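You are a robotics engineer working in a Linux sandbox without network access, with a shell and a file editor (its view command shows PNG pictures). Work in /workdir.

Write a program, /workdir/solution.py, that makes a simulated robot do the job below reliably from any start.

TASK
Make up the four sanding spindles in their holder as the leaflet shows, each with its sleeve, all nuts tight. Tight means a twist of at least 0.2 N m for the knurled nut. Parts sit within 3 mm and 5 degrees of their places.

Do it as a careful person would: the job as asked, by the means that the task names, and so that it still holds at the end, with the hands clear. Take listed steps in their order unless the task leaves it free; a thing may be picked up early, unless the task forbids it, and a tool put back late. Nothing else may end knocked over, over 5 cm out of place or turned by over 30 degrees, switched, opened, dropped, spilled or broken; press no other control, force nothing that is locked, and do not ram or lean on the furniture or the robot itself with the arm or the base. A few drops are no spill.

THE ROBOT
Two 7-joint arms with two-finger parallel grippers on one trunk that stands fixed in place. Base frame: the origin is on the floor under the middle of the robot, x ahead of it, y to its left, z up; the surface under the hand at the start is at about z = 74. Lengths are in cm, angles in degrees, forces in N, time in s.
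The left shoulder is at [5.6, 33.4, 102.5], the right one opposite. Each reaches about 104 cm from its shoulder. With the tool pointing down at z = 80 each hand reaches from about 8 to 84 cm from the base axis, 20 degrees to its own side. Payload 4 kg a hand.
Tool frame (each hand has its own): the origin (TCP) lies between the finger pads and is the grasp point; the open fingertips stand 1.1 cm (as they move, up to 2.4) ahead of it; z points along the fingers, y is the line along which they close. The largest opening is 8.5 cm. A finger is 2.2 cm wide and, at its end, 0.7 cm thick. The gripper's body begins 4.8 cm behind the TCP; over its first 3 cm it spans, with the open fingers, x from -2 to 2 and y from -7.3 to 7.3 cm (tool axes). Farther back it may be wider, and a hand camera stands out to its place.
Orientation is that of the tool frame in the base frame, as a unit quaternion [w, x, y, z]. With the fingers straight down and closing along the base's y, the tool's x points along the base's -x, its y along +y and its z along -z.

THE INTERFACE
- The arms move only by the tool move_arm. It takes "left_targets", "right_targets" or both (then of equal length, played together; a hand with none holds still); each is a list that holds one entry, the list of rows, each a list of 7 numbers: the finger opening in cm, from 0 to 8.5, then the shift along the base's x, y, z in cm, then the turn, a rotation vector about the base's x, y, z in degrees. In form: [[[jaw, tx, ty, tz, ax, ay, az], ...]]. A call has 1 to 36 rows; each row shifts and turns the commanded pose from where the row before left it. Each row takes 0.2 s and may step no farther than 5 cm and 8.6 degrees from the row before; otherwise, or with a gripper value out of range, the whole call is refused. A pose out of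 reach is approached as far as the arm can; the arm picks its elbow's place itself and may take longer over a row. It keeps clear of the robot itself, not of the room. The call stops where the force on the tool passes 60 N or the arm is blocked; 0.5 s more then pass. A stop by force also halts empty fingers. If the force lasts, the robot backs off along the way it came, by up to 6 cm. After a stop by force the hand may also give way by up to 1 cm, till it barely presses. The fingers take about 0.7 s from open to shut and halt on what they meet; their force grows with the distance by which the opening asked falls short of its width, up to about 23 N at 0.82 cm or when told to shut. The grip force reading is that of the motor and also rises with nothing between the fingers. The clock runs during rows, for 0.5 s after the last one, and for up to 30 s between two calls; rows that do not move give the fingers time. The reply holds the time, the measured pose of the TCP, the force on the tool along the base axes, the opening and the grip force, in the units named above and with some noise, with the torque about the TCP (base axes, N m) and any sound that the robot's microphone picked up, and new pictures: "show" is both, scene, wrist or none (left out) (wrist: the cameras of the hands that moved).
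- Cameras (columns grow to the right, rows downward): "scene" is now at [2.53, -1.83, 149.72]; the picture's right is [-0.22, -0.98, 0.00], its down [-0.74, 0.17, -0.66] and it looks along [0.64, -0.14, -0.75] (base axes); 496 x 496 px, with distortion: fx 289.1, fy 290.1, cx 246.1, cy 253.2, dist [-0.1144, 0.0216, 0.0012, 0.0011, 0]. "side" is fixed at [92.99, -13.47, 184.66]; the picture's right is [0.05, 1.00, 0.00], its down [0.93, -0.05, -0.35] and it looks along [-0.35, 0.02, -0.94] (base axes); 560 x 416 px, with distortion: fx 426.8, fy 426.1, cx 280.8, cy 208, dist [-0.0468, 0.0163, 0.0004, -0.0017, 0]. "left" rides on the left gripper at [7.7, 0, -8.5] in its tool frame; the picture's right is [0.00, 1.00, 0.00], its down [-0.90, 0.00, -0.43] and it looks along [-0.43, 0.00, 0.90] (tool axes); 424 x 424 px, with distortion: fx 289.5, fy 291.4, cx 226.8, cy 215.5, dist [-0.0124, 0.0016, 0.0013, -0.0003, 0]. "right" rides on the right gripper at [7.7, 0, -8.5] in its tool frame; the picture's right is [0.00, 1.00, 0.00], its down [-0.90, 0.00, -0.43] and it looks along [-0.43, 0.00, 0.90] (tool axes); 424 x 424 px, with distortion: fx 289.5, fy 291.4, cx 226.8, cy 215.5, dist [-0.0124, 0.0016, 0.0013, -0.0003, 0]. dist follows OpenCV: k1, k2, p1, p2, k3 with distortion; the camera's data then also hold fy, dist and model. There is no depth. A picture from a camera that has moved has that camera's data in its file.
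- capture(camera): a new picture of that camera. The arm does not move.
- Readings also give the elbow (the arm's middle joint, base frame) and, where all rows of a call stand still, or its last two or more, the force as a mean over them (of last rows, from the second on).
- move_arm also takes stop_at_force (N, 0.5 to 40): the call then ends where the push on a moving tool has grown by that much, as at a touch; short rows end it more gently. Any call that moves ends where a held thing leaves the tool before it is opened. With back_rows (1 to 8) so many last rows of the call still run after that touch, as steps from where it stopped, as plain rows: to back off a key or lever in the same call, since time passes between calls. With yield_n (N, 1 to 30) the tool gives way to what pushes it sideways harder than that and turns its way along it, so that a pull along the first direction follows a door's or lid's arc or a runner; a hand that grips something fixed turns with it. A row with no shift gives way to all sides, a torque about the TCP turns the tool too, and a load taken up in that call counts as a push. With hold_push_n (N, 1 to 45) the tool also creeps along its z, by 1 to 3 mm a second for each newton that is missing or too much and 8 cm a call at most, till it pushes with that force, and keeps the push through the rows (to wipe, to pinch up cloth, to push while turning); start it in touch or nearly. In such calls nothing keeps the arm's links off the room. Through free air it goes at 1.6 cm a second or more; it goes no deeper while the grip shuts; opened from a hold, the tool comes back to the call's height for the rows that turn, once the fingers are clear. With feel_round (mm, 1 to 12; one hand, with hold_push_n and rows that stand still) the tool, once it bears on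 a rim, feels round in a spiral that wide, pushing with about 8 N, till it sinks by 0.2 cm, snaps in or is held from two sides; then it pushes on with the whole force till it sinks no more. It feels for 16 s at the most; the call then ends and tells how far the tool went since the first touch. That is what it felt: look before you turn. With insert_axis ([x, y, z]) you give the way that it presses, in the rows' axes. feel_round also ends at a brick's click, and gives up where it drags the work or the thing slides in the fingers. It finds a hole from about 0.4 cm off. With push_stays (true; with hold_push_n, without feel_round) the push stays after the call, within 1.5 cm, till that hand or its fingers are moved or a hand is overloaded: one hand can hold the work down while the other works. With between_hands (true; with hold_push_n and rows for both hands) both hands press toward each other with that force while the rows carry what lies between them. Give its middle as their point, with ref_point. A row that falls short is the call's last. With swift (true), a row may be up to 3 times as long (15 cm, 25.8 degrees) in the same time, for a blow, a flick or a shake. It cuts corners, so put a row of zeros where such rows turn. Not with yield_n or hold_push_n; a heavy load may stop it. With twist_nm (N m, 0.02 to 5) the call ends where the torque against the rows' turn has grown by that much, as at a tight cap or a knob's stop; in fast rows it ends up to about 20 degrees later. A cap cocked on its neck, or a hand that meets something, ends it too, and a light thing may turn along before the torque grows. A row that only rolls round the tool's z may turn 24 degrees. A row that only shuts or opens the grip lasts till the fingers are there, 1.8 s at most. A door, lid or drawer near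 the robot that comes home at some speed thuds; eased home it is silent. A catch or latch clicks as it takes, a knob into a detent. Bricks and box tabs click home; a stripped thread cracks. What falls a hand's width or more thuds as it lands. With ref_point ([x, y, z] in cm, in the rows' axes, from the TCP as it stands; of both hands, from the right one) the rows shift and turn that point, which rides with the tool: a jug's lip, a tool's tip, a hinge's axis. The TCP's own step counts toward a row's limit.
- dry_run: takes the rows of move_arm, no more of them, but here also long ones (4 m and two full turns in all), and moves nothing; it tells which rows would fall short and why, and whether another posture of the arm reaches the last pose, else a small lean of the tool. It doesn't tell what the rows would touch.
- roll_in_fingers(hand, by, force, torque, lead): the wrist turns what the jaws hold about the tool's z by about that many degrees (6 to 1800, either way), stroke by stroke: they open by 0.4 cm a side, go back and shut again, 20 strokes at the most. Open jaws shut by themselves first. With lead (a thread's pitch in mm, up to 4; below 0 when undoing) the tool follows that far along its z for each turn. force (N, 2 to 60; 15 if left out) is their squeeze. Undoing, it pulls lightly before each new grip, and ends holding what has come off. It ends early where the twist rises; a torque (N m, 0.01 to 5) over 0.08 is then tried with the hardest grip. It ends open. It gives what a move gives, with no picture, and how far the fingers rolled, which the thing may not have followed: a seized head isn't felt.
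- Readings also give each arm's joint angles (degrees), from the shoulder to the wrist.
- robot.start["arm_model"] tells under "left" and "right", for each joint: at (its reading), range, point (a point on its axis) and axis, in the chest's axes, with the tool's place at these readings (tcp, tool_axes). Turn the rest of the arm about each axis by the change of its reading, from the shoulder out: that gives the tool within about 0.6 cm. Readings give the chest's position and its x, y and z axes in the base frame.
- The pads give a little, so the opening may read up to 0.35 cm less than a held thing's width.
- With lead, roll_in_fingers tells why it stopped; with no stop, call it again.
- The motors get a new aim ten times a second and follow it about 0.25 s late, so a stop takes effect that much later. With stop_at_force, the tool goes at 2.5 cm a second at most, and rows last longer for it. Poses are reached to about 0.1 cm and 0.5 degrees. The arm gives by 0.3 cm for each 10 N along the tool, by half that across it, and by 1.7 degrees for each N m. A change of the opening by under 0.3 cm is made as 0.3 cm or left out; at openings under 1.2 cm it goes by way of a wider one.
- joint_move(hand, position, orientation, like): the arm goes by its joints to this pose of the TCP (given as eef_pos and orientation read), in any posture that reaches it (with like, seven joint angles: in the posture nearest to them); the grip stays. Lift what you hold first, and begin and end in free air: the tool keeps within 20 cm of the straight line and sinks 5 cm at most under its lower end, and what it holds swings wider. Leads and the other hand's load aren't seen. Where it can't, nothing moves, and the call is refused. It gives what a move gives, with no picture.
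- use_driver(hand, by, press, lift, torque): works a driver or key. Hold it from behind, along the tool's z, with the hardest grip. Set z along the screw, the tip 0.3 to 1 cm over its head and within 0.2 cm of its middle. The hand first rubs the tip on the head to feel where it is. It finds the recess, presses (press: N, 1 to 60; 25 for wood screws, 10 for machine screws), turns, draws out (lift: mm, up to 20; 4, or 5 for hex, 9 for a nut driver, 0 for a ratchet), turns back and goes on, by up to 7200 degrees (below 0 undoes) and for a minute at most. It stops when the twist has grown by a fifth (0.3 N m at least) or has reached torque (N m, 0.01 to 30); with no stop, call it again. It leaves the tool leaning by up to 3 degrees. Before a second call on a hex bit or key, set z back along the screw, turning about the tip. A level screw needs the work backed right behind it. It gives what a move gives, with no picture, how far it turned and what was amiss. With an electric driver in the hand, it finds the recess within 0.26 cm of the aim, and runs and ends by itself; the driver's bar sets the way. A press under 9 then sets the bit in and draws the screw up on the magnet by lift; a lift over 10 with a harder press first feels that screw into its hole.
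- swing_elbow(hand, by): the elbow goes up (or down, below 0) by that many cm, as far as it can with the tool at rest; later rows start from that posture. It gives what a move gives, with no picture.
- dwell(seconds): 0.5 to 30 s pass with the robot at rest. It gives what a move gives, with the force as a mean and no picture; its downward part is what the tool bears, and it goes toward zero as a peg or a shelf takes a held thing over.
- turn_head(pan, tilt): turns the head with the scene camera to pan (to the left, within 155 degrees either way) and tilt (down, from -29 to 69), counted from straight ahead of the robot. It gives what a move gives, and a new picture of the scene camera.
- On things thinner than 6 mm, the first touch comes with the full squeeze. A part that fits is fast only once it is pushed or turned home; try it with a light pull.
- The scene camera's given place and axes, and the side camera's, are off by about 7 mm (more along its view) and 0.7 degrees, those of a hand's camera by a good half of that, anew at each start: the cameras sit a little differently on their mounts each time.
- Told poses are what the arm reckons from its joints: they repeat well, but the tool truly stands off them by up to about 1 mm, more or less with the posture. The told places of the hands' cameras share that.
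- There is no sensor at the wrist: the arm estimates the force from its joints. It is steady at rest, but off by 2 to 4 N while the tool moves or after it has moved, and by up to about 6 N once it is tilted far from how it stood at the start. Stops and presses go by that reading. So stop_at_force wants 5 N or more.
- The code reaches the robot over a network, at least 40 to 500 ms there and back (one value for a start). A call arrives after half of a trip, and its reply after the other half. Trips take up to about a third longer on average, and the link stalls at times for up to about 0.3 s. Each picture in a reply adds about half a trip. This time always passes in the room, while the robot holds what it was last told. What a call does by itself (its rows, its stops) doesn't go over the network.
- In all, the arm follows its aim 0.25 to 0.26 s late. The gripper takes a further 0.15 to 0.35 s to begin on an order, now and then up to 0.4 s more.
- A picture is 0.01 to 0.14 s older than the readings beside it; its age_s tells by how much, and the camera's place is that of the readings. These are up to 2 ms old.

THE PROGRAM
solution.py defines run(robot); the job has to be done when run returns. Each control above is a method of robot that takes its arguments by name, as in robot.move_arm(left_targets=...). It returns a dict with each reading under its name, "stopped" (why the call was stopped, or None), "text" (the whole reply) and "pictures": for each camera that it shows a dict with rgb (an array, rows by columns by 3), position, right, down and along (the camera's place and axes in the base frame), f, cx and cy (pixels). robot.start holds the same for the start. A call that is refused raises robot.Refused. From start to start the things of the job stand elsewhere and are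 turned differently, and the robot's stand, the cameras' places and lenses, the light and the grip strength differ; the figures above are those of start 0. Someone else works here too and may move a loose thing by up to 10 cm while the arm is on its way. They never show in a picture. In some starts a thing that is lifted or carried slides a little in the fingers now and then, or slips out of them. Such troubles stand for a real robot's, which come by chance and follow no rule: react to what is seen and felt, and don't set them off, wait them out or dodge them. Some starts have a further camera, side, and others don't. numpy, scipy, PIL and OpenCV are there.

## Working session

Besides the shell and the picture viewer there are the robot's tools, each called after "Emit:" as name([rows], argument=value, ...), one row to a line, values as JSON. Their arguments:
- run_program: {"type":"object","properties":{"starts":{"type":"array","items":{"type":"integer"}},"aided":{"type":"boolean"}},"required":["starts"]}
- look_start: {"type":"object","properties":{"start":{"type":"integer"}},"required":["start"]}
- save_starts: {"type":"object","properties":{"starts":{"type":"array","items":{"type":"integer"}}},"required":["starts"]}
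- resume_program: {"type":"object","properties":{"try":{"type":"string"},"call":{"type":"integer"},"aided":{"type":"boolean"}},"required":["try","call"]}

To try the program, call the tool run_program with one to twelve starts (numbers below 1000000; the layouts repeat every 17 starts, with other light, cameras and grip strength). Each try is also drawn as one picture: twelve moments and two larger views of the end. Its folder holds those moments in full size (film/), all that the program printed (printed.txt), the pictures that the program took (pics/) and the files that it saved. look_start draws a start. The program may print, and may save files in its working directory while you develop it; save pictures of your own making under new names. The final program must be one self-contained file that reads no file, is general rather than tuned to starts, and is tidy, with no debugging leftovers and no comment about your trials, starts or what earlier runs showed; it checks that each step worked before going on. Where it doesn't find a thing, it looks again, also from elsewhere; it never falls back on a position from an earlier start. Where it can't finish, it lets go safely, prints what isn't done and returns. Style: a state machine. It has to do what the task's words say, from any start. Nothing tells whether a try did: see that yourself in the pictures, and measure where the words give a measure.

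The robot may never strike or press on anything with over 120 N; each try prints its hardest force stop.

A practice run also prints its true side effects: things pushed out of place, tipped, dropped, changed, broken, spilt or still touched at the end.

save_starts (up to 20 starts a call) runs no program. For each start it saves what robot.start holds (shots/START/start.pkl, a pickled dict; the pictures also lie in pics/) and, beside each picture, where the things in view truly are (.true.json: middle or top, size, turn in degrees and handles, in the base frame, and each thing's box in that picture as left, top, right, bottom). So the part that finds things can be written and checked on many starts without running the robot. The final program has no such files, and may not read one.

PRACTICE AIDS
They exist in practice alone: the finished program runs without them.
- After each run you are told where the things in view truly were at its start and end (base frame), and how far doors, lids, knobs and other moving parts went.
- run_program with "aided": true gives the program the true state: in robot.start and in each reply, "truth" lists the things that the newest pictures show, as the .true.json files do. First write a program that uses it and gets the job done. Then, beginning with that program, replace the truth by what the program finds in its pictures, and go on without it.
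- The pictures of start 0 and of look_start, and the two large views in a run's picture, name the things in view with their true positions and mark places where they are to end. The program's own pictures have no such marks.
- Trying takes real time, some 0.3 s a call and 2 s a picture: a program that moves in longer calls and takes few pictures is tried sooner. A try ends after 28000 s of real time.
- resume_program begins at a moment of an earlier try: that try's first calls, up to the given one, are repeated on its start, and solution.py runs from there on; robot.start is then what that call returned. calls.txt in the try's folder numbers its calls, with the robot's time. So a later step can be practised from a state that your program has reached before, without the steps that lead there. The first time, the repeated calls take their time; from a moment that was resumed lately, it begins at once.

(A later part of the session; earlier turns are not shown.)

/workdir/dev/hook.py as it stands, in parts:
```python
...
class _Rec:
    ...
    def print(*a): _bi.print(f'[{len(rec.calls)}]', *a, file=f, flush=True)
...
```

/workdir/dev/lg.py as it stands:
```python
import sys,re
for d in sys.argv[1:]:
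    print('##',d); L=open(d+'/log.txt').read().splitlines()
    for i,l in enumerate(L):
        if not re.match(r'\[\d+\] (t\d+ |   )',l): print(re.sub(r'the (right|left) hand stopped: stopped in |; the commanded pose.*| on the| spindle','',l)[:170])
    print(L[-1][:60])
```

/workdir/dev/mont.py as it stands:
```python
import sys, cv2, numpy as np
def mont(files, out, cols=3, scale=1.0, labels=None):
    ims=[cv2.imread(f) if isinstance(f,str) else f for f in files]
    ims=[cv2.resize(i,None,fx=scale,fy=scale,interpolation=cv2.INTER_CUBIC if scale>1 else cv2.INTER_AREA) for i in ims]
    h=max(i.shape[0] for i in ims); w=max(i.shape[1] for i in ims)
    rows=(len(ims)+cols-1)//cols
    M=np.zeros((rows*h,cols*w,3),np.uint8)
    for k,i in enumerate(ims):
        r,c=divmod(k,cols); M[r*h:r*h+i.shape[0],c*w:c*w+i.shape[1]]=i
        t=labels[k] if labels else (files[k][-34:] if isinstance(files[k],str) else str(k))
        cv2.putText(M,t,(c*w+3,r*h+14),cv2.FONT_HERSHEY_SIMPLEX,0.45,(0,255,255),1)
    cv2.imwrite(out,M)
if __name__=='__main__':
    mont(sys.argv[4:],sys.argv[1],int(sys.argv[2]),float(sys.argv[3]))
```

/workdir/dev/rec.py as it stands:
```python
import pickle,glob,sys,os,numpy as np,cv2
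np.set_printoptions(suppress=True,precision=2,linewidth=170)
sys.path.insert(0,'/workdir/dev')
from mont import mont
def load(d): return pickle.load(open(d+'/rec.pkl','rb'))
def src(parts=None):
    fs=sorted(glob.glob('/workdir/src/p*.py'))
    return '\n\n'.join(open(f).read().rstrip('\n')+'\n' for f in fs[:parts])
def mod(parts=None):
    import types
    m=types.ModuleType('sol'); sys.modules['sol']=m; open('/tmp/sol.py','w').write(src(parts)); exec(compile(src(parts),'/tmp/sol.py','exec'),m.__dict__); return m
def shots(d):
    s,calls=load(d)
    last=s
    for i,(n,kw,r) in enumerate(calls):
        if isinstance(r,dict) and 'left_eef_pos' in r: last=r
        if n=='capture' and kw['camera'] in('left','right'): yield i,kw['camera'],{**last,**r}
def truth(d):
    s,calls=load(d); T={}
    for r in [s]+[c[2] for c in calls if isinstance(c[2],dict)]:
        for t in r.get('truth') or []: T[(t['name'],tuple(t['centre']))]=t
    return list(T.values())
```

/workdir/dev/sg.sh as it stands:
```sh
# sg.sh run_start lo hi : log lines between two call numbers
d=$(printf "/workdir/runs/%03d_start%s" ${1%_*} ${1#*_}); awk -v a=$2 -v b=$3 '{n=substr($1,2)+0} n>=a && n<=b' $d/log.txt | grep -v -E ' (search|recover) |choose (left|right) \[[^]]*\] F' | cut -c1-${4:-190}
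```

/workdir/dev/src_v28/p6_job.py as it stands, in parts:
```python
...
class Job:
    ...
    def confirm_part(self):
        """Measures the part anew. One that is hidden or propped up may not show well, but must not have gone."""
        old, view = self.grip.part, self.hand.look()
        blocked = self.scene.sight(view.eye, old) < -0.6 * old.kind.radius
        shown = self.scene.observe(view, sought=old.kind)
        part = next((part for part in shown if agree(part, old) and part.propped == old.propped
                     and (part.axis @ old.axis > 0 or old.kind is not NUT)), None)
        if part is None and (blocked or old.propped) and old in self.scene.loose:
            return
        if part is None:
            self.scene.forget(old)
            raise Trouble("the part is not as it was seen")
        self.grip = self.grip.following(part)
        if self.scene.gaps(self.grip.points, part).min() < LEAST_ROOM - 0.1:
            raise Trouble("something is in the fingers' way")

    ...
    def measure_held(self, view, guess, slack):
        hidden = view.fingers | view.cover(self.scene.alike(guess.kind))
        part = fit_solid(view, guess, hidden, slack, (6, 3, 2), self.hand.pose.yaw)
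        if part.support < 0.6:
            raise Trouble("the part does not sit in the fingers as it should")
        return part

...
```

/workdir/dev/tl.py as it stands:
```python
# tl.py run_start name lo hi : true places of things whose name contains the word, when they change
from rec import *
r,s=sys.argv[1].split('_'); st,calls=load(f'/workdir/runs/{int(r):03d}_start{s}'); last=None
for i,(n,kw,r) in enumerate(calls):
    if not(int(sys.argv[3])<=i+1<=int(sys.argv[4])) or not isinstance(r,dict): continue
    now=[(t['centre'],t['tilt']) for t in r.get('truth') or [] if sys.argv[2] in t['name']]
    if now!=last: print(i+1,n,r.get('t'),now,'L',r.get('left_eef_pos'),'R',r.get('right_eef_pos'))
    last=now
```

Emit:
run_program(starts=[83,85,86,87,88,89,90,91,92,93,94,95], aided=true)

```text
start 83: the program ran to its end; ended at 2591 s after 1016 calls; force stops 0; side effects: none; picture: runs/028_start83/film.png
truly, at the start (base frame, cm): thin sanding sleeve middle [54.1, 34.3, 76.5], turned -118.0 degrees; small sanding sleeve middle [37.1, -23.8, 76.5], turned -9.0 degrees; small rubber drum middle [44.1, -5.2, 76.5], turned 130.0 degrees; small washer middle [73.2, 28.1, 76.3], turned -120.0 degrees; medium sanding sleeve middle [69.6, -24.1, 76.5], turned -171.0 degrees; medium rubber drum middle [52.4, -28.5, 76.5], turned -30.0 degrees; medium washer middle [70.3, 23.0, 76.3], turned -120.0 degrees; large sanding sleeve middle [73.5, -58.0, 76.5], turned -60.0 degrees; large rubber drum middle [49.4, -43.8, 76.5], turned 89.0 degrees; large washer middle [76.3, 33.5, 76.3], turned -120.0 degrees; knurled nut middle [47.3, 0.5, 74.7], turned 80.0 degrees; knurled nut middle [50.1, 22.4, 74.7], turned 115.0 degrees; knurled nut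 middle [58.6, 29.8, 74.7], turned -114.0 degrees; knurled nut middle [34.0, -3.7, 74.7], turned 76.0 degrees
truly, at the end (base frame, cm): thin sanding sleeve middle [57.8, 3.0, 79.7], turned -163.0 degrees; small sanding sleeve middle [57.8, -4.0, 79.7], turned 50.0 degrees; small washer middle [57.8, -3.9, 82.3], turned -51.0 degrees; medium sanding sleeve middle [57.8, -12.0, 79.7], turned -114.0 degrees; medium rubber drum middle [57.8, -12.0, 79.7], turned 28.0 degrees; medium washer middle [57.8, -11.9, 82.3], turned -105.0 degrees; large sanding sleeve middle [57.9, -20.8, 79.7], turned 19.0 degrees; large rubber drum middle [57.8, -20.8, 79.7], turned 176.0 degrees; large washer middle [57.8, -20.7, 82.3], turned -47.0 degrees; knurled nut middle [57.8, -4.0, 83.2], turned 87.0 degrees; knurled nut middle [57.8, -12.0, 83.2], turned 111.0 degrees; knurled nut middle [57.8, -20.8, 83.2], turned -124.0 degrees; knurled nut middle [57.8, 3.0, 83.0], turned 88.0 degrees; washer stand middle [72.1, 26.2, 75.4], turned -120.0 degrees

start 85: the program ran to its end; ended at 2035 s after 948 calls; force stops 0; side effects: none; picture: runs/028_start85/film.png
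truly, at the start (base frame, cm): thin sanding sleeve middle [52.8, -11.8, 76.5], turned 155.0 degrees; small sanding sleeve middle [63.2, -38.7, 76.5], turned -38.0 degrees; small rubber drum middle [55.6, -63.7, 76.5], turned -25.0 degrees; small washer middle [64.1, 24.6, 76.3], turned -92.0 degrees; medium sanding sleeve middle [73.1, -28.2, 76.5], turned 171.0 degrees; medium rubber drum middle [68.9, -62.1, 76.5], turned -45.0 degrees; medium washer middle [63.9, 18.8, 76.3], turned -92.0 degrees; large sanding sleeve middle [48.2, -26.0, 76.5], turned -55.0 degrees; large rubber drum middle [73.1, -36.5, 76.5], turned -57.0 degrees; large washer middle [64.3, 30.9, 76.3], turned -92.0 degrees; knurled nut middle [72.0, -20.8, 74.7], turned -12.0 degrees; knurled nut middle [78.3, 15.3, 74.7], turned 112.0 degrees; knurled nut middle [52.6, 29.6, 74.7], turned 155.0 degrees; knurled nut middle [44.9, 3.3, 74.7], turned 26.0 degrees; washer stand middle [64.0, 22.4, 75.4], turned -92.0 degrees
truly, at the end (base frame, cm): thin sanding sleeve middle [62.8, -2.0, 79.7], turned -155.0 degrees; small sanding sleeve middle [62.8, -9.0, 79.7], turned 43.0 degrees; small rubber drum middle [62.8, -9.0, 79.7], turned 76.0 degrees; small washer middle [62.8, -9.0, 82.3], turned -55.0 degrees; medium sanding sleeve middle [62.8, -17.0, 79.7], turned -125.0 degrees; medium rubber drum middle [62.8, -17.0, 79.7], turned 59.0 degrees; medium washer middle [62.8, -16.9, 82.3], turned -61.0 degrees; large sanding sleeve middle [62.8, -25.8, 79.7], turned 10.0 degrees; large rubber drum middle [62.8, -25.8, 79.7], turned 9.0 degrees; large washer middle [62.8, -25.7, 82.3], turned -82.0 degrees; knurled nut middle [62.8, -2.0, 83.0], turned 99.0 degrees; knurled nut middle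 [62.8, -17.0, 83.2], turned 90.0 degrees; knurled nut middle [62.8, -25.8, 83.2], turned 133.0 degrees; knurled nut middle [62.8, -9.0, 83.2], turned 2.0 degrees; washer stand middle [64.0, 22.4, 75.4], turned -92.0 degrees

start 86: the program ran to its end; ended at 2183 s after 1031 calls; force stops 0; side effects: none; picture: runs/028_start86/film.png
truly, at the start (base frame, cm): thin sanding sleeve middle [53.6, 11.1, 76.5], turned -68.0 degrees; small sanding sleeve middle [76.4, -41.5, 76.5], turned 86.0 degrees; small rubber drum middle [69.5, -45.4, 76.5], turned -106.0 degrees; small washer middle [70.1, 16.4, 76.3], turned -98.0 degrees; medium sanding sleeve middle [56.9, -25.4, 76.5], turned 158.0 degrees; medium rubber drum middle [78.2, -29.9, 76.5], turned 169.0 degrees; medium washer middle [69.3, 10.7, 76.3], turned -98.0 degrees; large sanding sleeve middle [67.3, -56.5, 76.5], turned 113.0 degrees; large rubber drum middle [84.3, -65.7, 76.5], turned -112.0 degrees; large washer middle [71.0, 22.7, 76.3], turned -98.0 degrees; knurled nut middle [76.1, -6.4, 74.7], turned 69.0 degrees; knurled nut middle [74.6, -23.6, 74.7], turned 52.0 degrees; knurled nut middle [46.9, 5.5, 74.7], turned 125.0 degrees; knurled nut middle [86.1, 9.2, 74.7], turned -105.0 degrees; washer stand middle [69.8, 14.3, 75.4], turned -98.0 degrees
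truly, at the end (base frame, cm): thin sanding sleeve middle [67.8, -7.0, 79.7], turned -25.0 degrees; small sanding sleeve middle [67.8, -14.0, 79.7], turned 162.0 degrees; small rubber drum middle [67.8, -14.0, 79.7], turned -22.0 degrees; small washer middle [67.8, -14.0, 82.3], turned -46.0 degrees; medium sanding sleeve middle [67.8, -22.0, 79.7], turned -136.0 degrees; medium rubber drum middle [67.8, -22.0, 79.7], turned -124.0 degrees; medium washer middle [67.8, -21.9, 82.3], turned -65.0 degrees; large sanding sleeve middle [67.8, -30.8, 79.7], turned -151.0 degrees; large rubber drum middle [67.8, -30.8, 79.7], turned 59.0 degrees; large washer middle [67.8, -30.7, 82.3], turned -67.0 degrees; knurled nut middle [67.8, -22.0, 83.2], turned 110.0 degrees; knurled nut middle [67.8, -7.0, 83.0], turned 87.0 degrees; knurled nut middle [67.8, -14.0, 83.2], turned 149.0 degrees; knurled nut middle [67.8, -30.8, 83.2], turned -105.0 degrees; washer stand middle [69.7, 14.2, 75.4], turned -98.0 degrees

start 87: the program ran to its end; ended at 2944 s after 1510 calls; force stops 0; side effects: none; picture: runs/028_start87/film.png
truly, at the start (base frame, cm): thin sanding sleeve middle [63.1, 16.5, 76.5], turned 164.0 degrees; small sanding sleeve middle [72.0, -60.8, 76.5], turned 137.0 degrees; small rubber drum middle [61.3, -55.8, 76.5], turned -83.0 degrees; small washer middle [52.4, 21.2, 76.3], turned -98.0 degrees; medium sanding sleeve middle [34.2, -28.5, 76.5], turned 112.0 degrees; medium rubber drum middle [50.4, -61.0, 76.5], turned 3.0 degrees; medium washer middle [51.6, 15.5, 76.3], turned -98.0 degrees; large sanding sleeve middle [44.5, -19.9, 76.5], turned -70.0 degrees; large rubber drum middle [57.3, -40.5, 76.5], turned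 19.0 degrees; large washer middle [53.3, 27.4, 76.3], turned -98.0 degrees; knurled nut middle [32.2, -7.1, 74.7], turned -83.0 degrees; knurled nut middle [59.2, -0.2, 74.7], turned 133.0 degrees; knurled nut middle [64.6, -1.2, 74.7], turned 114.0 degrees; knurled nut middle [33.0, 12.8, 74.7], turned 24.0 degrees; washer stand middle [52.1, 19.0, 75.4], turned -98.0 degrees
truly, at the end (base frame, cm): thin sanding sleeve middle [52.8, -7.0, 79.7], turned 159.0 degrees; small sanding sleeve middle [52.8, -14.0, 79.7], turned -131.0 degrees; small rubber drum middle [52.8, -14.0, 79.7], turned 8.0 degrees; small washer middle [52.8, -13.9, 82.3], turned -85.0 degrees; medium sanding sleeve middle [52.8, -22.1, 79.7], turned -173.0 degrees; medium rubber drum middle [52.8, -22.0, 79.7], turned 97.0 degrees; medium washer middle [52.8, -21.9, 82.3], turned -75.0 degrees; large sanding sleeve middle [52.8, -30.8, 79.7], turned 7.0 degrees; large rubber drum middle [52.8, -30.8, 79.7], turned 144.0 degrees; large washer middle [52.8, -30.7, 82.3], turned 164.0 degrees; knurled nut middle [52.8, -30.8, 83.2], turned -91.0 degrees; knurled nut middle [52.8, -7.0, 83.0], turned 163.0 degrees; knurled nut middle [52.8, -14.0, 83.2], turned 122.0 degrees; knurled nut middle [52.8, -22.0, 83.2], turned 105.0 degrees; washer stand middle [47.7, 28.2, 75.4], turned -107.0 degrees

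start 88: the program ran to its end; ended at 2358 s after 1144 calls; force stops 0; side effects: none; picture: runs/028_start88/film.png
truly, at the start (base frame, cm): thin sanding sleeve middle [28.6, 18.7, 76.5], turned 29.0 degrees; small sanding sleeve middle [67.4, -50.8, 76.5], turned -107.0 degrees; small rubber drum middle [38.5, -53.9, 76.5], turned -61.0 degrees; small washer middle [53.9, 13.8, 76.3], turned -92.0 degrees; medium sanding sleeve middle [30.3, -26.8, 76.5], turned -12.0 degrees; medium rubber drum middle [37.7, -19.7, 76.5], turned 78.0 degrees; medium washer middle [53.6, 8.0, 76.3], turned -92.0 degrees; large sanding sleeve middle [67.3, -27.2, 76.5], turned 92.0 degrees; large rubber drum middle [51.3, -47.9, 76.5], turned -85.0 degrees; large washer middle [54.1, 20.1, 76.3], turned -92.0 degrees; knurled nut middle [61.5, 29.9, 74.7], turned 26.0 degrees; knurled nut middle [69.5, -2.8, 74.7], turned -55.0 degrees; knurled nut middle [63.1, -18.4, 74.7], turned -73.0 degrees; knurled nut middle [65.8, 17.9, 74.7], turned 161.0 degrees; washer stand middle [53.8, 11.6, 75.4], turned -92.0 degrees; leaflet middle [84.9, -26.2, 87.3], turned -93.0 degrees
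truly, at the end (base frame, cm): thin sanding sleeve middle [52.8, -12.0, 79.7], turned 135.0 degrees; small sanding sleeve middle [52.8, -19.0, 79.7], turned -7.0 degrees; small rubber drum middle [52.8, -19.0, 79.7], turned 37.0 degrees; small washer middle [52.8, -18.9, 82.3], turned -60.0 degrees; medium sanding sleeve middle [52.8, -26.9, 79.7], turned 66.0 degrees; medium rubber drum middle [52.8, -26.9, 79.7], turned 130.0 degrees; medium washer middle [52.8, -26.9, 82.3], turned -63.0 degrees; large sanding sleeve middle [52.8, -35.8, 79.7], turned 146.0 degrees; large rubber drum middle [52.8, -35.8, 79.7], turned 10.0 degrees; large washer middle [52.9, -35.7, 82.3], turned -92.0 degrees; knurled nut middle [52.8, -35.8, 83.2], turned 116.0 degrees; knurled nut middle [52.8, -12.0, 83.0], turned -6.0 degrees; knurled nut middle [52.8, -19.0, 83.2], turned -64.0 degrees; knurled nut middle [52.8, -27.0, 83.2], turned 141.0 degrees; washer stand middle [53.7, 11.6, 75.4], turned -92.0 degrees

start 89: the program ran to its end; ended at 1975 s after 863 calls; force stops 0; side effects: none; picture: runs/028_start89/film.png
truly, at the start (base frame, cm): thin sanding sleeve middle [48.2, 0.6, 76.5], turned -34.0 degrees; small sanding sleeve middle [70.7, -49.3, 76.5], turned 69.0 degrees; small rubber drum middle [80.5, -59.2, 76.5], turned 99.0 degrees; small washer middle [61.3, 15.7, 76.3], turned -113.0 degrees; medium sanding sleeve middle [69.2, -28.3, 76.5], turned -70.0 degrees; medium rubber drum middle [50.7, -44.2, 76.5], turned 51.0 degrees; medium washer middle [59.0, 10.3, 76.3], turned -113.0 degrees; large sanding sleeve middle [49.0, -30.2, 76.5], turned 150.0 degrees; large rubber drum middle [39.5, -45.8, 76.5], turned -6.0 degrees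; large washer middle [63.7, 21.5, 76.3], turned -113.0 degrees; knurled nut middle [51.6, -11.4, 74.7], turned 47.0 degrees; knurled nut middle [46.2, -14.7, 74.7], turned 98.0 degrees; knurled nut middle [71.4, 23.7, 74.7], turned 74.0 degrees; knurled nut middle [70.5, 10.6, 74.7], turned -86.0 degrees; washer stand middle [60.4, 13.7, 75.4], turned -113.0 degrees; leaflet middle [87.3, -24.5, 87.3], turned -98.0 degrees
truly, at the end (base frame, cm): thin sanding sleeve middle [62.8, -12.0, 79.7], turned 3.0 degrees; small sanding sleeve middle [62.8, -19.0, 79.7], turned 157.0 degrees; small rubber drum middle [62.8, -19.0, 79.7], turned -173.0 degrees; small washer middle [62.8, -18.9, 82.3], turned -40.0 degrees; medium sanding sleeve middle [62.8, -27.0, 79.7], turned 21.0 degrees; medium rubber drum middle [62.8, -27.0, 79.7], turned 170.0 degrees; medium washer middle [62.9, -27.0, 82.3], turned -80.0 degrees; large sanding sleeve middle [62.8, -35.8, 79.7], turned -139.0 degrees; large rubber drum middle [62.8, -35.8, 79.7], turned 87.0 degrees; large washer middle [62.8, -35.7, 82.3], turned -79.0 degrees; knurled nut middle [62.8, -19.0, 83.2], turned 48.0 degrees; knurled nut middle [62.8, -12.0, 83.0], turned 149.0 degrees; knurled nut middle [62.8, -27.0, 83.2], turned 59.0 degrees; knurled nut middle [62.8, -35.8, 83.2], turned -93.0 degrees; washer stand middle [60.4, 13.7, 75.4], turned -113.0 degrees

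start 90: the program ran to its end; ended at 1865 s after 878 calls; force stops 0; side effects: none; picture: runs/028_start90/film.png
truly, at the start (base frame, cm): thin sanding sleeve middle [44.2, -20.6, 76.5], turned 48.0 degrees; small sanding sleeve middle [42.7, -51.6, 76.5], turned 30.0 degrees; small rubber drum middle [40.2, -63.3, 76.5], turned 109.0 degrees; small washer middle [62.7, 15.5, 76.3], turned -81.0 degrees; medium sanding sleeve middle [51.1, -41.3, 76.5], turned -137.0 degrees; medium rubber drum middle [61.1, -56.5, 76.5], turned 145.0 degrees; medium washer middle [63.6, 9.8, 76.3], turned -81.0 degrees; large sanding sleeve middle [73.8, -18.8, 76.5], turned 31.0 degrees; large rubber drum middle [52.3, -21.2, 76.5], turned -59.0 degrees; large washer middle [61.7, 21.7, 76.3], turned -81.0 degrees; knurled nut middle [49.7, -33.4, 74.7], turned -96.0 degrees; knurled nut middle [86.1, 8.1, 74.7], turned -4.0 degrees; knurled nut middle [74.1, -9.6, 74.7], turned 175.0 degrees; knurled nut middle [47.6, 10.8, 74.7], turned -158.0 degrees; washer stand middle [63.1, 13.3, 75.4], turned -81.0 degrees
truly, at the end (base frame, cm): thin sanding sleeve middle [62.8, -12.0, 79.7], turned 104.0 degrees; small sanding sleeve middle [62.9, -19.0, 79.7], turned 131.0 degrees; small rubber drum middle [62.8, -19.0, 79.7], turned -138.0 degrees; small washer middle [62.8, -18.9, 82.3], turned -47.0 degrees; medium sanding sleeve middle [62.8, -27.0, 79.7], turned -52.0 degrees; medium rubber drum middle [62.8, -27.0, 79.7], turned -119.0 degrees; medium washer middle [62.8, -26.9, 82.3], turned -39.0 degrees; large sanding sleeve middle [62.8, -35.7, 79.7], turned 94.0 degrees; large rubber drum middle [62.8, -35.8, 79.7], turned 2.0 degrees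; large washer middle [62.8, -35.8, 82.3], turned -46.0 degrees; knurled nut middle [62.8, -12.0, 83.0], turned -75.0 degrees; knurled nut middle [62.8, -35.8, 83.2], turned 23.0 degrees; knurled nut middle [62.8, -27.0, 83.2], turned -160.0 degrees; knurled nut middle [62.8, -19.0, 83.2], turned -133.0 degrees; washer stand middle [63.1, 13.3, 75.4], turned -81.0 degrees

start 91: the program ran to its end; ended at 1993 s after 943 calls; force stops 0; side effects: none; picture: runs/028_start91/film.png
truly, at the start (base frame, cm): thin sanding sleeve middle [59.3, -1.0, 76.5], turned 144.0 degrees; small sanding sleeve middle [49.8, -39.2, 76.5], turned -177.0 degrees; small rubber drum middle [71.2, -61.7, 76.5], turned 110.0 degrees; small washer middle [59.8, 16.8, 76.3], turned -63.0 degrees; medium sanding sleeve middle [70.8, -15.7, 76.5], turned -25.0 degrees; medium rubber drum middle [50.1, -25.2, 76.5], turned -42.0 degrees; medium washer middle [62.5, 11.7, 76.3], turned -63.0 degrees; large sanding sleeve middle [59.3, -47.5, 76.5], turned -119.0 degrees; large rubber drum middle [80.8, -34.6, 76.5], turned 105.0 degrees; large washer middle [57.0, 22.4, 76.3], turned -63.0 degrees; knurled nut middle [51.1, -12.7, 74.7], turned -155.0 degrees; knurled nut middle [48.9, -5.1, 74.7], turned -27.0 degrees; knurled nut middle [36.5, -0.2, 74.7], turned -180.0 degrees; knurled nut middle [77.1, 25.8, 74.7], turned -160.0 degrees; washer stand middle [60.8, 14.9, 75.4], turned -63.0 degrees
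truly, at the end (base frame, cm): thin sanding sleeve middle [62.8, -7.0, 79.7], turned 146.0 degrees; small sanding sleeve middle [62.9, -14.0, 79.7], turned -95.0 degrees; small rubber drum middle [62.8, -14.0, 79.7], turned -160.0 degrees; small washer middle [62.8, -13.9, 82.3], turned -27.0 degrees; medium sanding sleeve middle [62.8, -22.0, 79.7], turned 56.0 degrees; medium rubber drum middle [62.8, -22.0, 79.7], turned 22.0 degrees; medium washer middle [62.8, -21.9, 82.3], turned -19.0 degrees; large sanding sleeve middle [62.8, -30.8, 79.7], turned -30.0 degrees; large rubber drum middle [62.8, -30.8, 79.7], turned 169.0 degrees; large washer middle [62.8, -30.7, 82.3], turned -29.0 degrees; knurled nut middle [62.8, -22.0, 83.2], turned -141.0 degrees; knurled nut middle [62.8, -14.0, 83.2], turned -12.0 degrees; knurled nut middle [62.8, -7.0, 82.9], turned 99.0 degrees; knurled nut middle [62.8, -30.8, 83.2], turned -160.0 degrees; washer stand middle [60.8, 14.9, 75.4], turned -63.0 degrees

start 92: the program ran to its end; ended at 2089 s after 937 calls; force stops 0; side effects: none; picture: runs/028_start92/film.png
truly, at the start (base frame, cm): thin sanding sleeve middle [53.8, -20.5, 76.5], turned 160.0 degrees; small sanding sleeve middle [42.1, -33.9, 76.5], turned -92.0 degrees; small rubber drum middle [53.4, -47.0, 76.5], turned -136.0 degrees; small washer middle [66.0, 10.1, 76.3], turned -93.0 degrees; medium sanding sleeve middle [51.2, -61.3, 76.5], turned -33.0 degrees; medium rubber drum middle [57.1, -72.2, 76.5], turned 152.0 degrees; medium washer middle [65.8, 4.3, 76.3], turned -93.0 degrees; large sanding sleeve middle [71.6, -20.0, 76.5], turned 163.0 degrees; large rubber drum middle [75.6, -46.7, 76.5], turned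 171.0 degrees; large washer middle [66.3, 16.4, 76.3], turned -93.0 degrees; knurled nut middle [76.1, -10.9, 74.7], turned 91.0 degrees; knurled nut middle [50.8, 10.9, 74.7], turned 58.0 degrees; knurled nut middle [72.7, 6.2, 74.7], turned -160.0 degrees; knurled nut middle [76.5, -2.8, 74.7], turned -114.0 degrees
truly, at the end (base frame, cm): thin sanding sleeve middle [62.8, -12.0, 79.7], turned -140.0 degrees; small sanding sleeve middle [62.8, -19.0, 79.7], turned -16.0 degrees; small rubber drum middle [62.8, -19.0, 79.7], turned -47.0 degrees; small washer middle [62.8, -18.9, 82.3], turned -47.0 degrees; medium sanding sleeve middle [62.8, -27.0, 79.7], turned 74.0 degrees; medium rubber drum middle [62.8, -27.0, 79.7], turned -99.0 degrees; medium washer middle [62.8, -26.9, 82.3], turned -51.0 degrees; large sanding sleeve middle [62.8, -35.8, 79.7], turned -134.0 degrees; large rubber drum middle [62.8, -35.8, 79.7], turned -119.0 degrees; large washer middle [62.8, -35.7, 82.3], turned -55.0 degrees; knurled nut middle [62.8, -19.0, 83.2], turned 106.0 degrees; knurled nut middle [62.8, -12.0, 82.9], turned 40.0 degrees; knurled nut middle [62.8, -35.8, 83.2], turned 34.0 degrees; knurled nut middle [62.8, -27.0, 83.2], turned -106.0 degrees; washer stand middle [65.9, 7.9, 75.4], turned -93.0 degrees

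start 93: the program ran to its end; ended at 1976 s after 945 calls; force stops 0; side effects: none; picture: runs/028_start93/film.png
truly, at the start (base frame, cm): thin sanding sleeve middle [56.1, -1.5, 76.5], turned 122.0 degrees; small sanding sleeve middle [76.5, -60.1, 76.5], turned 130.0 degrees; small rubber drum middle [73.7, -21.3, 76.5], turned 14.0 degrees; small washer middle [74.5, 9.4, 76.3], turned -98.0 degrees; medium sanding sleeve middle [38.1, -53.8, 76.5], turned 33.0 degrees; medium rubber drum middle [62.2, -48.0, 76.5], turned -38.0 degrees; medium washer middle [73.8, 3.6, 76.3], turned -98.0 degrees; large sanding sleeve middle [72.7, -35.1, 76.5], turned 81.0 degrees; large rubber drum middle [67.5, -72.2, 76.5], turned 89.0 degrees; large washer middle [75.4, 15.6, 76.3], turned -98.0 degrees; knurled nut middle [47.4, -21.9, 74.7], turned -107.0 degrees; knurled nut middle [43.7, -13.2, 74.7], turned -39.0 degrees; knurled nut middle [57.4, 20.1, 74.7], turned -83.0 degrees; knurled nut middle [52.5, -11.9, 74.7], turned -91.0 degrees; washer stand middle [74.2, 7.2, 75.4], turned -98.0 degrees
truly, at the end (base frame, cm): thin sanding sleeve middle [62.8, -12.0, 79.7], turned 161.0 degrees; small sanding sleeve middle [62.8, -19.0, 79.7], turned -139.0 degrees; small rubber drum middle [62.8, -19.0, 79.7], turned 77.0 degrees; small washer middle [62.8, -18.9, 82.3], turned -35.0 degrees; medium sanding sleeve middle [62.8, -27.0, 79.7], turned 141.0 degrees; medium rubber drum middle [62.8, -27.0, 79.7], turned 52.0 degrees; medium washer middle [62.8, -26.9, 82.3], turned -48.0 degrees; large sanding sleeve middle [62.7, -35.8, 79.7], turned 158.0 degrees; large rubber drum middle [62.8, -35.8, 79.7], turned 180.0 degrees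; large washer middle [62.8, -35.7, 82.3], turned -59.0 degrees; knurled nut middle [62.8, -27.0, 83.2], turned -74.0 degrees; knurled nut middle [62.8, -12.0, 82.9], turned -101.0 degrees; knurled nut middle [62.8, -35.8, 83.2], turned -77.0 degrees; knurled nut middle [62.8, -19.0, 83.2], turned -68.0 degrees

start 94: the program ran to its end; ended at 2249 s after 897 calls; force stops 0; side effects: none; picture: runs/028_start94/film.png
truly, at the start (base frame, cm): thin sanding sleeve middle [76.2, 0.6, 76.5], turned 128.0 degrees; small sanding sleeve middle [36.9, -67.8, 76.5], turned 74.0 degrees; small rubber drum middle [67.1, -48.3, 76.5], turned 144.0 degrees; small washer middle [57.4, 7.9, 76.3], turned -112.0 degrees; medium sanding sleeve middle [75.4, -63.5, 76.5], turned 162.0 degrees; medium rubber drum middle [51.9, -57.9, 76.5], turned -42.0 degrees; medium washer middle [55.3, 2.5, 76.3], turned -112.0 degrees; large sanding sleeve middle [50.8, -41.6, 76.5], turned 9.0 degrees; large rubber drum middle [42.3, -23.6, 76.5], turned 60.0 degrees; large washer middle [59.8, 13.7, 76.3], turned -112.0 degrees; knurled nut middle [72.0, 13.7, 74.7], turned 110.0 degrees; knurled nut middle [43.5, -2.6, 74.7], turned -115.0 degrees; knurled nut middle [65.9, -17.8, 74.7], turned 4.0 degrees; knurled nut middle [39.0, 11.8, 74.7], turned 111.0 degrees; washer stand middle [56.6, 5.8, 75.4], turned -112.0 degrees; leaflet middle [84.7, -27.5, 87.3], turned -90.0 degrees
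truly, at the end (base frame, cm): thin sanding sleeve middle [57.8, -17.0, 79.7], turned 136.0 degrees; small sanding sleeve middle [57.8, -24.0, 79.7], turned -165.0 degrees; small rubber drum middle [57.8, -24.0, 79.7], turned -127.0 degrees; small washer middle [57.8, -23.9, 82.3], turned -82.0 degrees; medium sanding sleeve middle [57.8, -32.0, 79.7], turned -85.0 degrees; medium rubber drum middle [57.8, -32.0, 79.7], turned 56.0 degrees; medium washer middle [57.8, -32.0, 82.3], turned -77.0 degrees; large sanding sleeve middle [57.8, -40.7, 79.7], turned 79.0 degrees; large rubber drum middle [57.8, -40.7, 79.7], turned 120.0 degrees; large washer middle [57.9, -40.7, 82.3], turned -77.0 degrees; knurled nut middle [57.8, -40.8, 83.2], turned 103.0 degrees; knurled nut middle [57.8, -17.0, 83.0], turned -80.0 degrees; knurled nut middle [57.8, -24.0, 83.2], turned 32.0 degrees; knurled nut middle [57.8, -32.0, 83.2], turned 122.0 degrees; washer stand middle [56.6, 5.8, 75.4], turned -112.0 degrees

start 95: the program ran to its end; ended at 2147 s after 896 calls; force stops 0; side effects: none; picture: runs/028_start95/film.png
truly, at the start (base frame, cm): thin sanding sleeve middle [78.5, 15.3, 76.5], turned 126.0 degrees; small sanding sleeve middle [52.4, -62.0, 76.5], turned 27.0 degrees; small rubber drum middle [76.7, -36.0, 76.5], turned -44.0 degrees; small washer middle [67.1, 14.1, 76.3], turned -95.0 degrees; medium sanding sleeve middle [71.8, -50.8, 76.5], turned 3.0 degrees; medium rubber drum middle [69.2, -37.8, 76.5], turned 123.0 degrees; medium washer middle [66.6, 8.4, 76.3], turned -95.0 degrees; large sanding sleeve middle [58.7, -52.2, 76.5], turned -68.0 degrees; large rubber drum middle [57.4, -78.1, 76.5], turned 39.0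 degrees; large washer middle [67.7, 20.4, 76.3], turned -95.0 degrees; knurled nut middle [56.9, -0.7, 74.7], turned 90.0 degrees; knurled nut middle [46.1, -6.9, 74.7], turned 136.0 degrees; knurled nut middle [48.5, -12.8, 74.7], turned -94.0 degrees; knurled nut middle [75.2, -2.6, 74.7], turned -168.0 degrees; washer stand middle [66.9, 11.9, 75.4], turned -95.0 degrees
truly, at the end (base frame, cm): thin sanding sleeve middle [62.8, -12.0, 79.7], turned 153.0 degrees; small sanding sleeve middle [62.8, -19.0, 79.7], turned 134.0 degrees; small rubber drum middle [62.8, -19.0, 79.7], turned 29.0 degrees; small washer middle [62.8, -18.9, 82.3], turned -43.0 degrees; medium sanding sleeve middle [62.8, -26.9, 79.7], turned 94.0 degrees; medium rubber drum middle [62.8, -27.0, 79.7], turned -150.0 degrees; medium washer middle [62.9, -26.9, 82.3], turned -50.0 degrees; large sanding sleeve middle [62.8, -35.8, 79.7], turned 27.0 degrees; large rubber drum middle [62.8, -35.8, 79.7], turned 157.0 degrees; large washer middle [62.8, -35.7, 82.3], turned -63.0 degrees; knurled nut middle [62.8, -19.0, 83.2], turned 92.0 degrees; knurled nut middle [62.8, -12.0, 82.9], turned 51.0 degrees; knurled nut middle [62.8, -27.0, 83.2], turned -86.0 degrees; knurled nut middle [62.8, -35.8, 83.2], turned -163.0 degrees; washer stand middle [66.8, 11.9, 75.4], turned -95.0 degrees
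```

```bash
cd /workdir; python3 dev/lg.py runs/028* | grep -v ' finish ' | sed 's/the part is not as it was seen/NAS/; s/the part does not sit in the fingers as it should/NSIT/; s/All fours are made up; twists felt at the nuts/OK/' | cut -c1-110; python3 - <<'EOF'
import sys; sys.path.insert(0,'/workdir/dev')
from rec import *
st,calls=load('/workdir/runs/028_start87'); last=None
for i,c in enumerate(calls):
    if isinstance(c[2],str): continue
    for t in c[2].get('truth') or []:
        if 'stand' in t['name']:
            if last is None or np.hypot(*(np.array(t['centre'])-last)[:2])>.25: print(i+1,c[0],t['centre'],t['yaw'],c[2].get('left_eef_pos'),c[2].get('left_opening')); last=np.array(t['centre'])
EOF
```

```text
## runs/028_start83
[232] medium sleeve medium: NAS
[305] small washer small: the left hand stopped: out of reach
[426] large washer large: the left hand stopped: out of reach
[475] large washer large: row 10 (right hand): the held thing left the tool
[496] large washer large: row 4 (right hand): the held thing left the tool
[1014] OK: 0.39, 0.38, 0.31, 0.49 N m.
## runs/028_start85
[392] large washer large: NAS
[946] OK: 0.63, 0.58, 0.60, 0.55 N m.
## runs/028_start86
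[1029] OK: 0.37, 0.38, 0.34, 0.35 N m.
## runs/028_start87
[104] medium drum medium: row 7 (right hand): the held thing left the tool
[411] medium washer medium: row 5 (left hand): the held thing left the tool
[433] medium washer medium: the fingers shut to 0.00 cm, not part
[456] medium washer medium: the fingers shut to 2.67 cm, not part
[476] medium washer medium: the fingers shut to 0.00 cm, not part
[498] medium washer medium: the fingers shut to 2.65 cm, not part
[519] medium washer medium: the fingers shut to 0.00 cm, not part
[536] medium washer medium: row 6 (left hand): the force tool changed by as much as was asked
[562] medium washer medium: the fingers shut to 0.00 cm, not part
[584] medium washer medium: the fingers shut to 2.65 cm, not part
[605] medium washer medium: the fingers shut to 0.69 cm, not part
[626] medium washer medium: the fingers shut to 2.60 cm, not part
[649] medium washer medium: the fingers shut to 0.69 cm, not part
[665] medium washer medium: row 6 (left hand): the force tool changed by as much as was asked
[688] medium washer medium: the fingers shut to 0.69 cm, not part
[709] medium washer medium: the fingers shut to 2.60 cm, not part
[1135] medium washer medium: row 6 (left hand): the force tool changed by as much as was asked
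[1138] medium washer medium: the left hand stopped: out of reach
[1177] medium washer medium: NAS
[1184] medium washer medium: the left hand stopped: out of reach
[1221] medium washer medium: the left hand stopped: out of reach
[1223] medium washer medium: the left hand stopped: out of reach
[1246] medium washer medium: the fingers shut to 0.69 cm, not part
[1255] medium washer medium: the left hand stopped: out of reach
[1296] medium washer medium: NAS
[1509] OK: 0.49, 0.41, 0.48, 0.47 N m.
## runs/028_start88
[209] thin sleeve thin: row 4 (right hand): the held thing left the tool
[275] medium sleeve medium: NAS
[459] large washer large: row 5 (left hand): the held thing left the tool
[473] large washer large: NAS
[977] nut large: row 7 (left hand): the held thing left the tool
[991] nut large: NAS
[1143] OK: 0.71, 0.53, 0.59, 0.63 N m.
## runs/028_start89
[114] medium drum medium: NAS
[862] OK: 0.70, 0.60, 0.63, 0.59 N m.
## runs/028_start90
[877] OK: 0.39, 0.36, 0.23, 0.34 N m.
## runs/028_start91
[797] nut large: NAS
[801] nut large: NAS
[942] OK: 0.38, 0.33, 0.26, 0.36 N m.
## runs/028_start92
[658] nut medium: row 8 (right hand): the held thing left the tool
[807] nut large: NAS
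[936] OK: 0.46, 0.48, 0.48, 0.45 N m.
## runs/028_start93
[944] OK: 0.37, 0.31, 0.30, 0.28 N m.
## runs/028_start94
[233] medium sleeve medium: row 4 (right hand): the held thing left the tool
[279] large sleeve large: NSIT
[399] large washer large: row 6 (right hand): the held thing left the tool
[896] OK: 0.69, 0.52, 0.50, 0.48 N m.
## runs/028_start95
[895] OK: 0.48, 0.53, 0.52, 0.60 N m.
1 move_arm [52.1, 19.0, 75.4] -98.0 [46.26, 34.7, 107.75] 8.53
456 move_arm [51.9, 20.3, 75.4] -99.0 [50.05, 17.43, 78.53] 2.67
476 move_arm [51.1, 20.0, 75.4] -101.0 [49.83, 18.27, 78.24] 0.0
536 move_arm [51.0, 20.3, 75.4] -102.0 [49.14, 18.81, 78.64] 5.32
605 move_arm [50.6, 22.5, 75.4] -102.0 [49.77, 18.98, 78.64] 0.69
644 move_arm [50.5, 22.8, 75.4] -103.0 [49.19, 21.51, 78.34] 5.32
649 move_arm [49.9, 24.7, 75.4] -103.0 [49.3, 21.28, 78.64] 0.69
688 move_arm [49.2, 27.0, 75.4] -105.0 [48.57, 23.61, 78.63] 0.69
1246 move_arm [47.7, 28.2, 75.4] -106.0 [46.94, 25.18, 78.62] 0.69
```

```bash
cd /workdir; sh dev/sg.sh 28_87 405 500 | cut -c1-150| awk '!/sees \[\]/' | head -32; python3 dev/tl.py 28_87 'medium washer' 408 720 | cut -c1-90 | awk '{k=$4$5$6$7} k!=l{print} {l=k}' | head -20; cd dev; python3 st.py 28_87 412 478 washer 1 > /dev/null
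```

```text
[410] t644 measure_held [51.46 15.48 76.19] d[-0.02  0.02  0.  ] tilt 0.0 g-0.07 s1.00 v0.79 o3.68 gf35.7
[410] t644 grasp left [51.46 15.51 78.32] F[-0.6, 0.8, 0.3] foot 2.20
[411] medium washer on the medium spindle: the left hand stopped: stopped in row 5 (left hand): the held thing left the tool; the commanded pose is no
[417]    sees ['[50.21 17.66 76.34] t0 y0 s1.00']
[420]    sees ['[50.25 17.4  76.34] t0 y0 s1.00']
[424]    sees ['[50.01 17.26 76.34] t0 y0 s1.00']
[424] t663 choose left [50.01 17.26 76.19] w165 l0 c2.9
[426]    sees ['[50.28 17.37 76.34] t0 y0 s0.97']
[428]    sees ['[50.49 17.23 76.34] t0 y0 s0.88']
[428] t672 approach left [50.31 17.46 81.2 ] F[-0.6, 0.2, 0.7]
[433] medium washer on the medium spindle: the fingers shut to 0.00 cm, not on the part
[438]    sees ['[50.16 17.73 76.34] t0 y0 s1.00']
[441]    sees ['[49.98 17.56 75.14] t0 y0 P s1.00']
[445]    sees ['[50.   17.56 75.14] t0 y0 P s1.00']
[445] t695 choose left [50.   17.56 74.99] w215 l0 c5.2
[448]    sees ['[50.01 17.57 75.14] t0 y0 P s1.00']
[450]    sees ['[49.93 17.53 75.14] t0 y0 P s0.90']
[450] t706 approach left [49.95 17.54 80.05] F[-0.5, -0.3, 0.5]
[456] medium washer on the medium spindle: the fingers shut to 2.67 cm, not on the part
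[460]    sees ['[49.91 19.03 76.34] t0 y0 s1.00']
[463]    sees ['[49.99 18.77 76.34] t0 y0 s1.00']
[466]    sees ['[49.76 18.6  76.34] t0 y0 s1.00']
[466] t729 choose left [49.76 18.6  76.19] w115 l0 c3.0
[468]    sees ['[49.81 18.59 76.34] t0 y0 s1.00']
[470]    sees ['[49.83 18.26 76.34] t0 y0 s0.86']
[470] t736 approach left [49.83 18.72 80.76] F[-0.9, 0.1, 0.1]
[476] medium washer on the medium spindle: the fingers shut to 0.00 cm, not on the part
[482]    sees ['[49.2  18.9  76.34] t0 y0 s1.00']
[485]    sees ['[49.03 18.73 75.14] t0 y0 P s1.00']
[488]    sees ['[49.03 18.74 75.14] t0 y0 P s1.00']
[488] t762 choose left [49.03 18.74 74.99] w165 l0 c5.1
[490]    sees ['[49.02 18.74 75.14] t0 y0 P s1.00']
408 move_arm 642.7 [([51.6, 15.5, 76.3], 0)] L [51.52, 15.48, 78.28] R [32.97, -55.93, 102
409 move_arm 644.0 [([51.6, 15.5, 76.4], 0)] L [51.46, 15.51, 78.32] R [32.97, -55.93, 102
411 move_arm 645.6 [([50.0, 17.6, 75.1], 0)] L [51.47, 15.52, 84.03] R [32.97, -55.94, 102
455 move_arm 713.5 [([50.0, 17.7, 75.1], 0)] L [49.91, 17.49, 78.25] R [32.96, -55.94, 102
456 move_arm 714.6 [([49.8, 18.9, 75.1], 0)] L [50.05, 17.43, 78.53] R [32.95, -55.94, 102
476 move_arm 742.5 [([49.1, 18.7, 75.1], 0)] L [49.83, 18.27, 78.24] R [32.97, -55.93, 102
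494 move_arm 773.2 [([49.1, 18.8, 75.1], 0)] L [48.93, 18.74, 77.64] R [32.96, -55.94, 102
497 move_arm 777.1 [([49.1, 18.9, 75.1], 0)] L [48.92, 18.81, 77.8] R [32.97, -55.93, 102.
536 move_arm 839.2 [([49.0, 18.9, 75.1], 0)] L [49.14, 18.81, 78.64] R [32.96, -55.94, 102
580 move_arm 908.3 [([49.0, 19.0, 75.1], 0)] L [48.98, 18.91, 77.64] R [32.96, -55.94, 102
582 move_arm 911.6 [([49.1, 19.0, 75.1], 0)] L [49.0, 18.95, 77.65] R [32.96, -55.93, 102.
603 move_arm 942.5 [([49.0, 19.1, 75.1], 0)] L [49.6, 19.07, 78.34] R [32.96, -55.94, 102.
604 move_arm 943.2 [([49.0, 19.2, 75.1], 0)] L [49.63, 19.16, 78.33] R [32.97, -55.93, 102
605 move_arm 944.8 [([48.5, 21.2, 75.1], 0)] L [49.77, 18.98, 78.64] R [32.96, -55.94, 102
622 move_arm 971.3 [([48.5, 21.3, 75.1], 0)] L [48.48, 21.2, 77.63] R [32.96, -55.94, 102.
624 move_arm 974.4 [([48.6, 21.3, 75.1], 0)] L [48.48, 21.24, 77.64] R [32.96, -55.94, 102
644 move_arm 1005.8 [([48.5, 21.5, 75.1], 0)] L [49.19, 21.51, 78.34] R [32.97, -55.93, 10
649 move_arm 1010.5 [([47.9, 23.5, 75.1], 0)] L [49.3, 21.28, 78.64] R [32.96, -55.94, 102
650 move_arm 1012.5 [([47.8, 23.5, 75.1], 0)] L [49.27, 21.31, 78.65] R [32.97, -55.93, 10
665 move_arm 1035.7 [([47.9, 23.5, 75.1], 0)] L [47.6, 23.71, 77.61] R [32.96, -55.93, 102
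```

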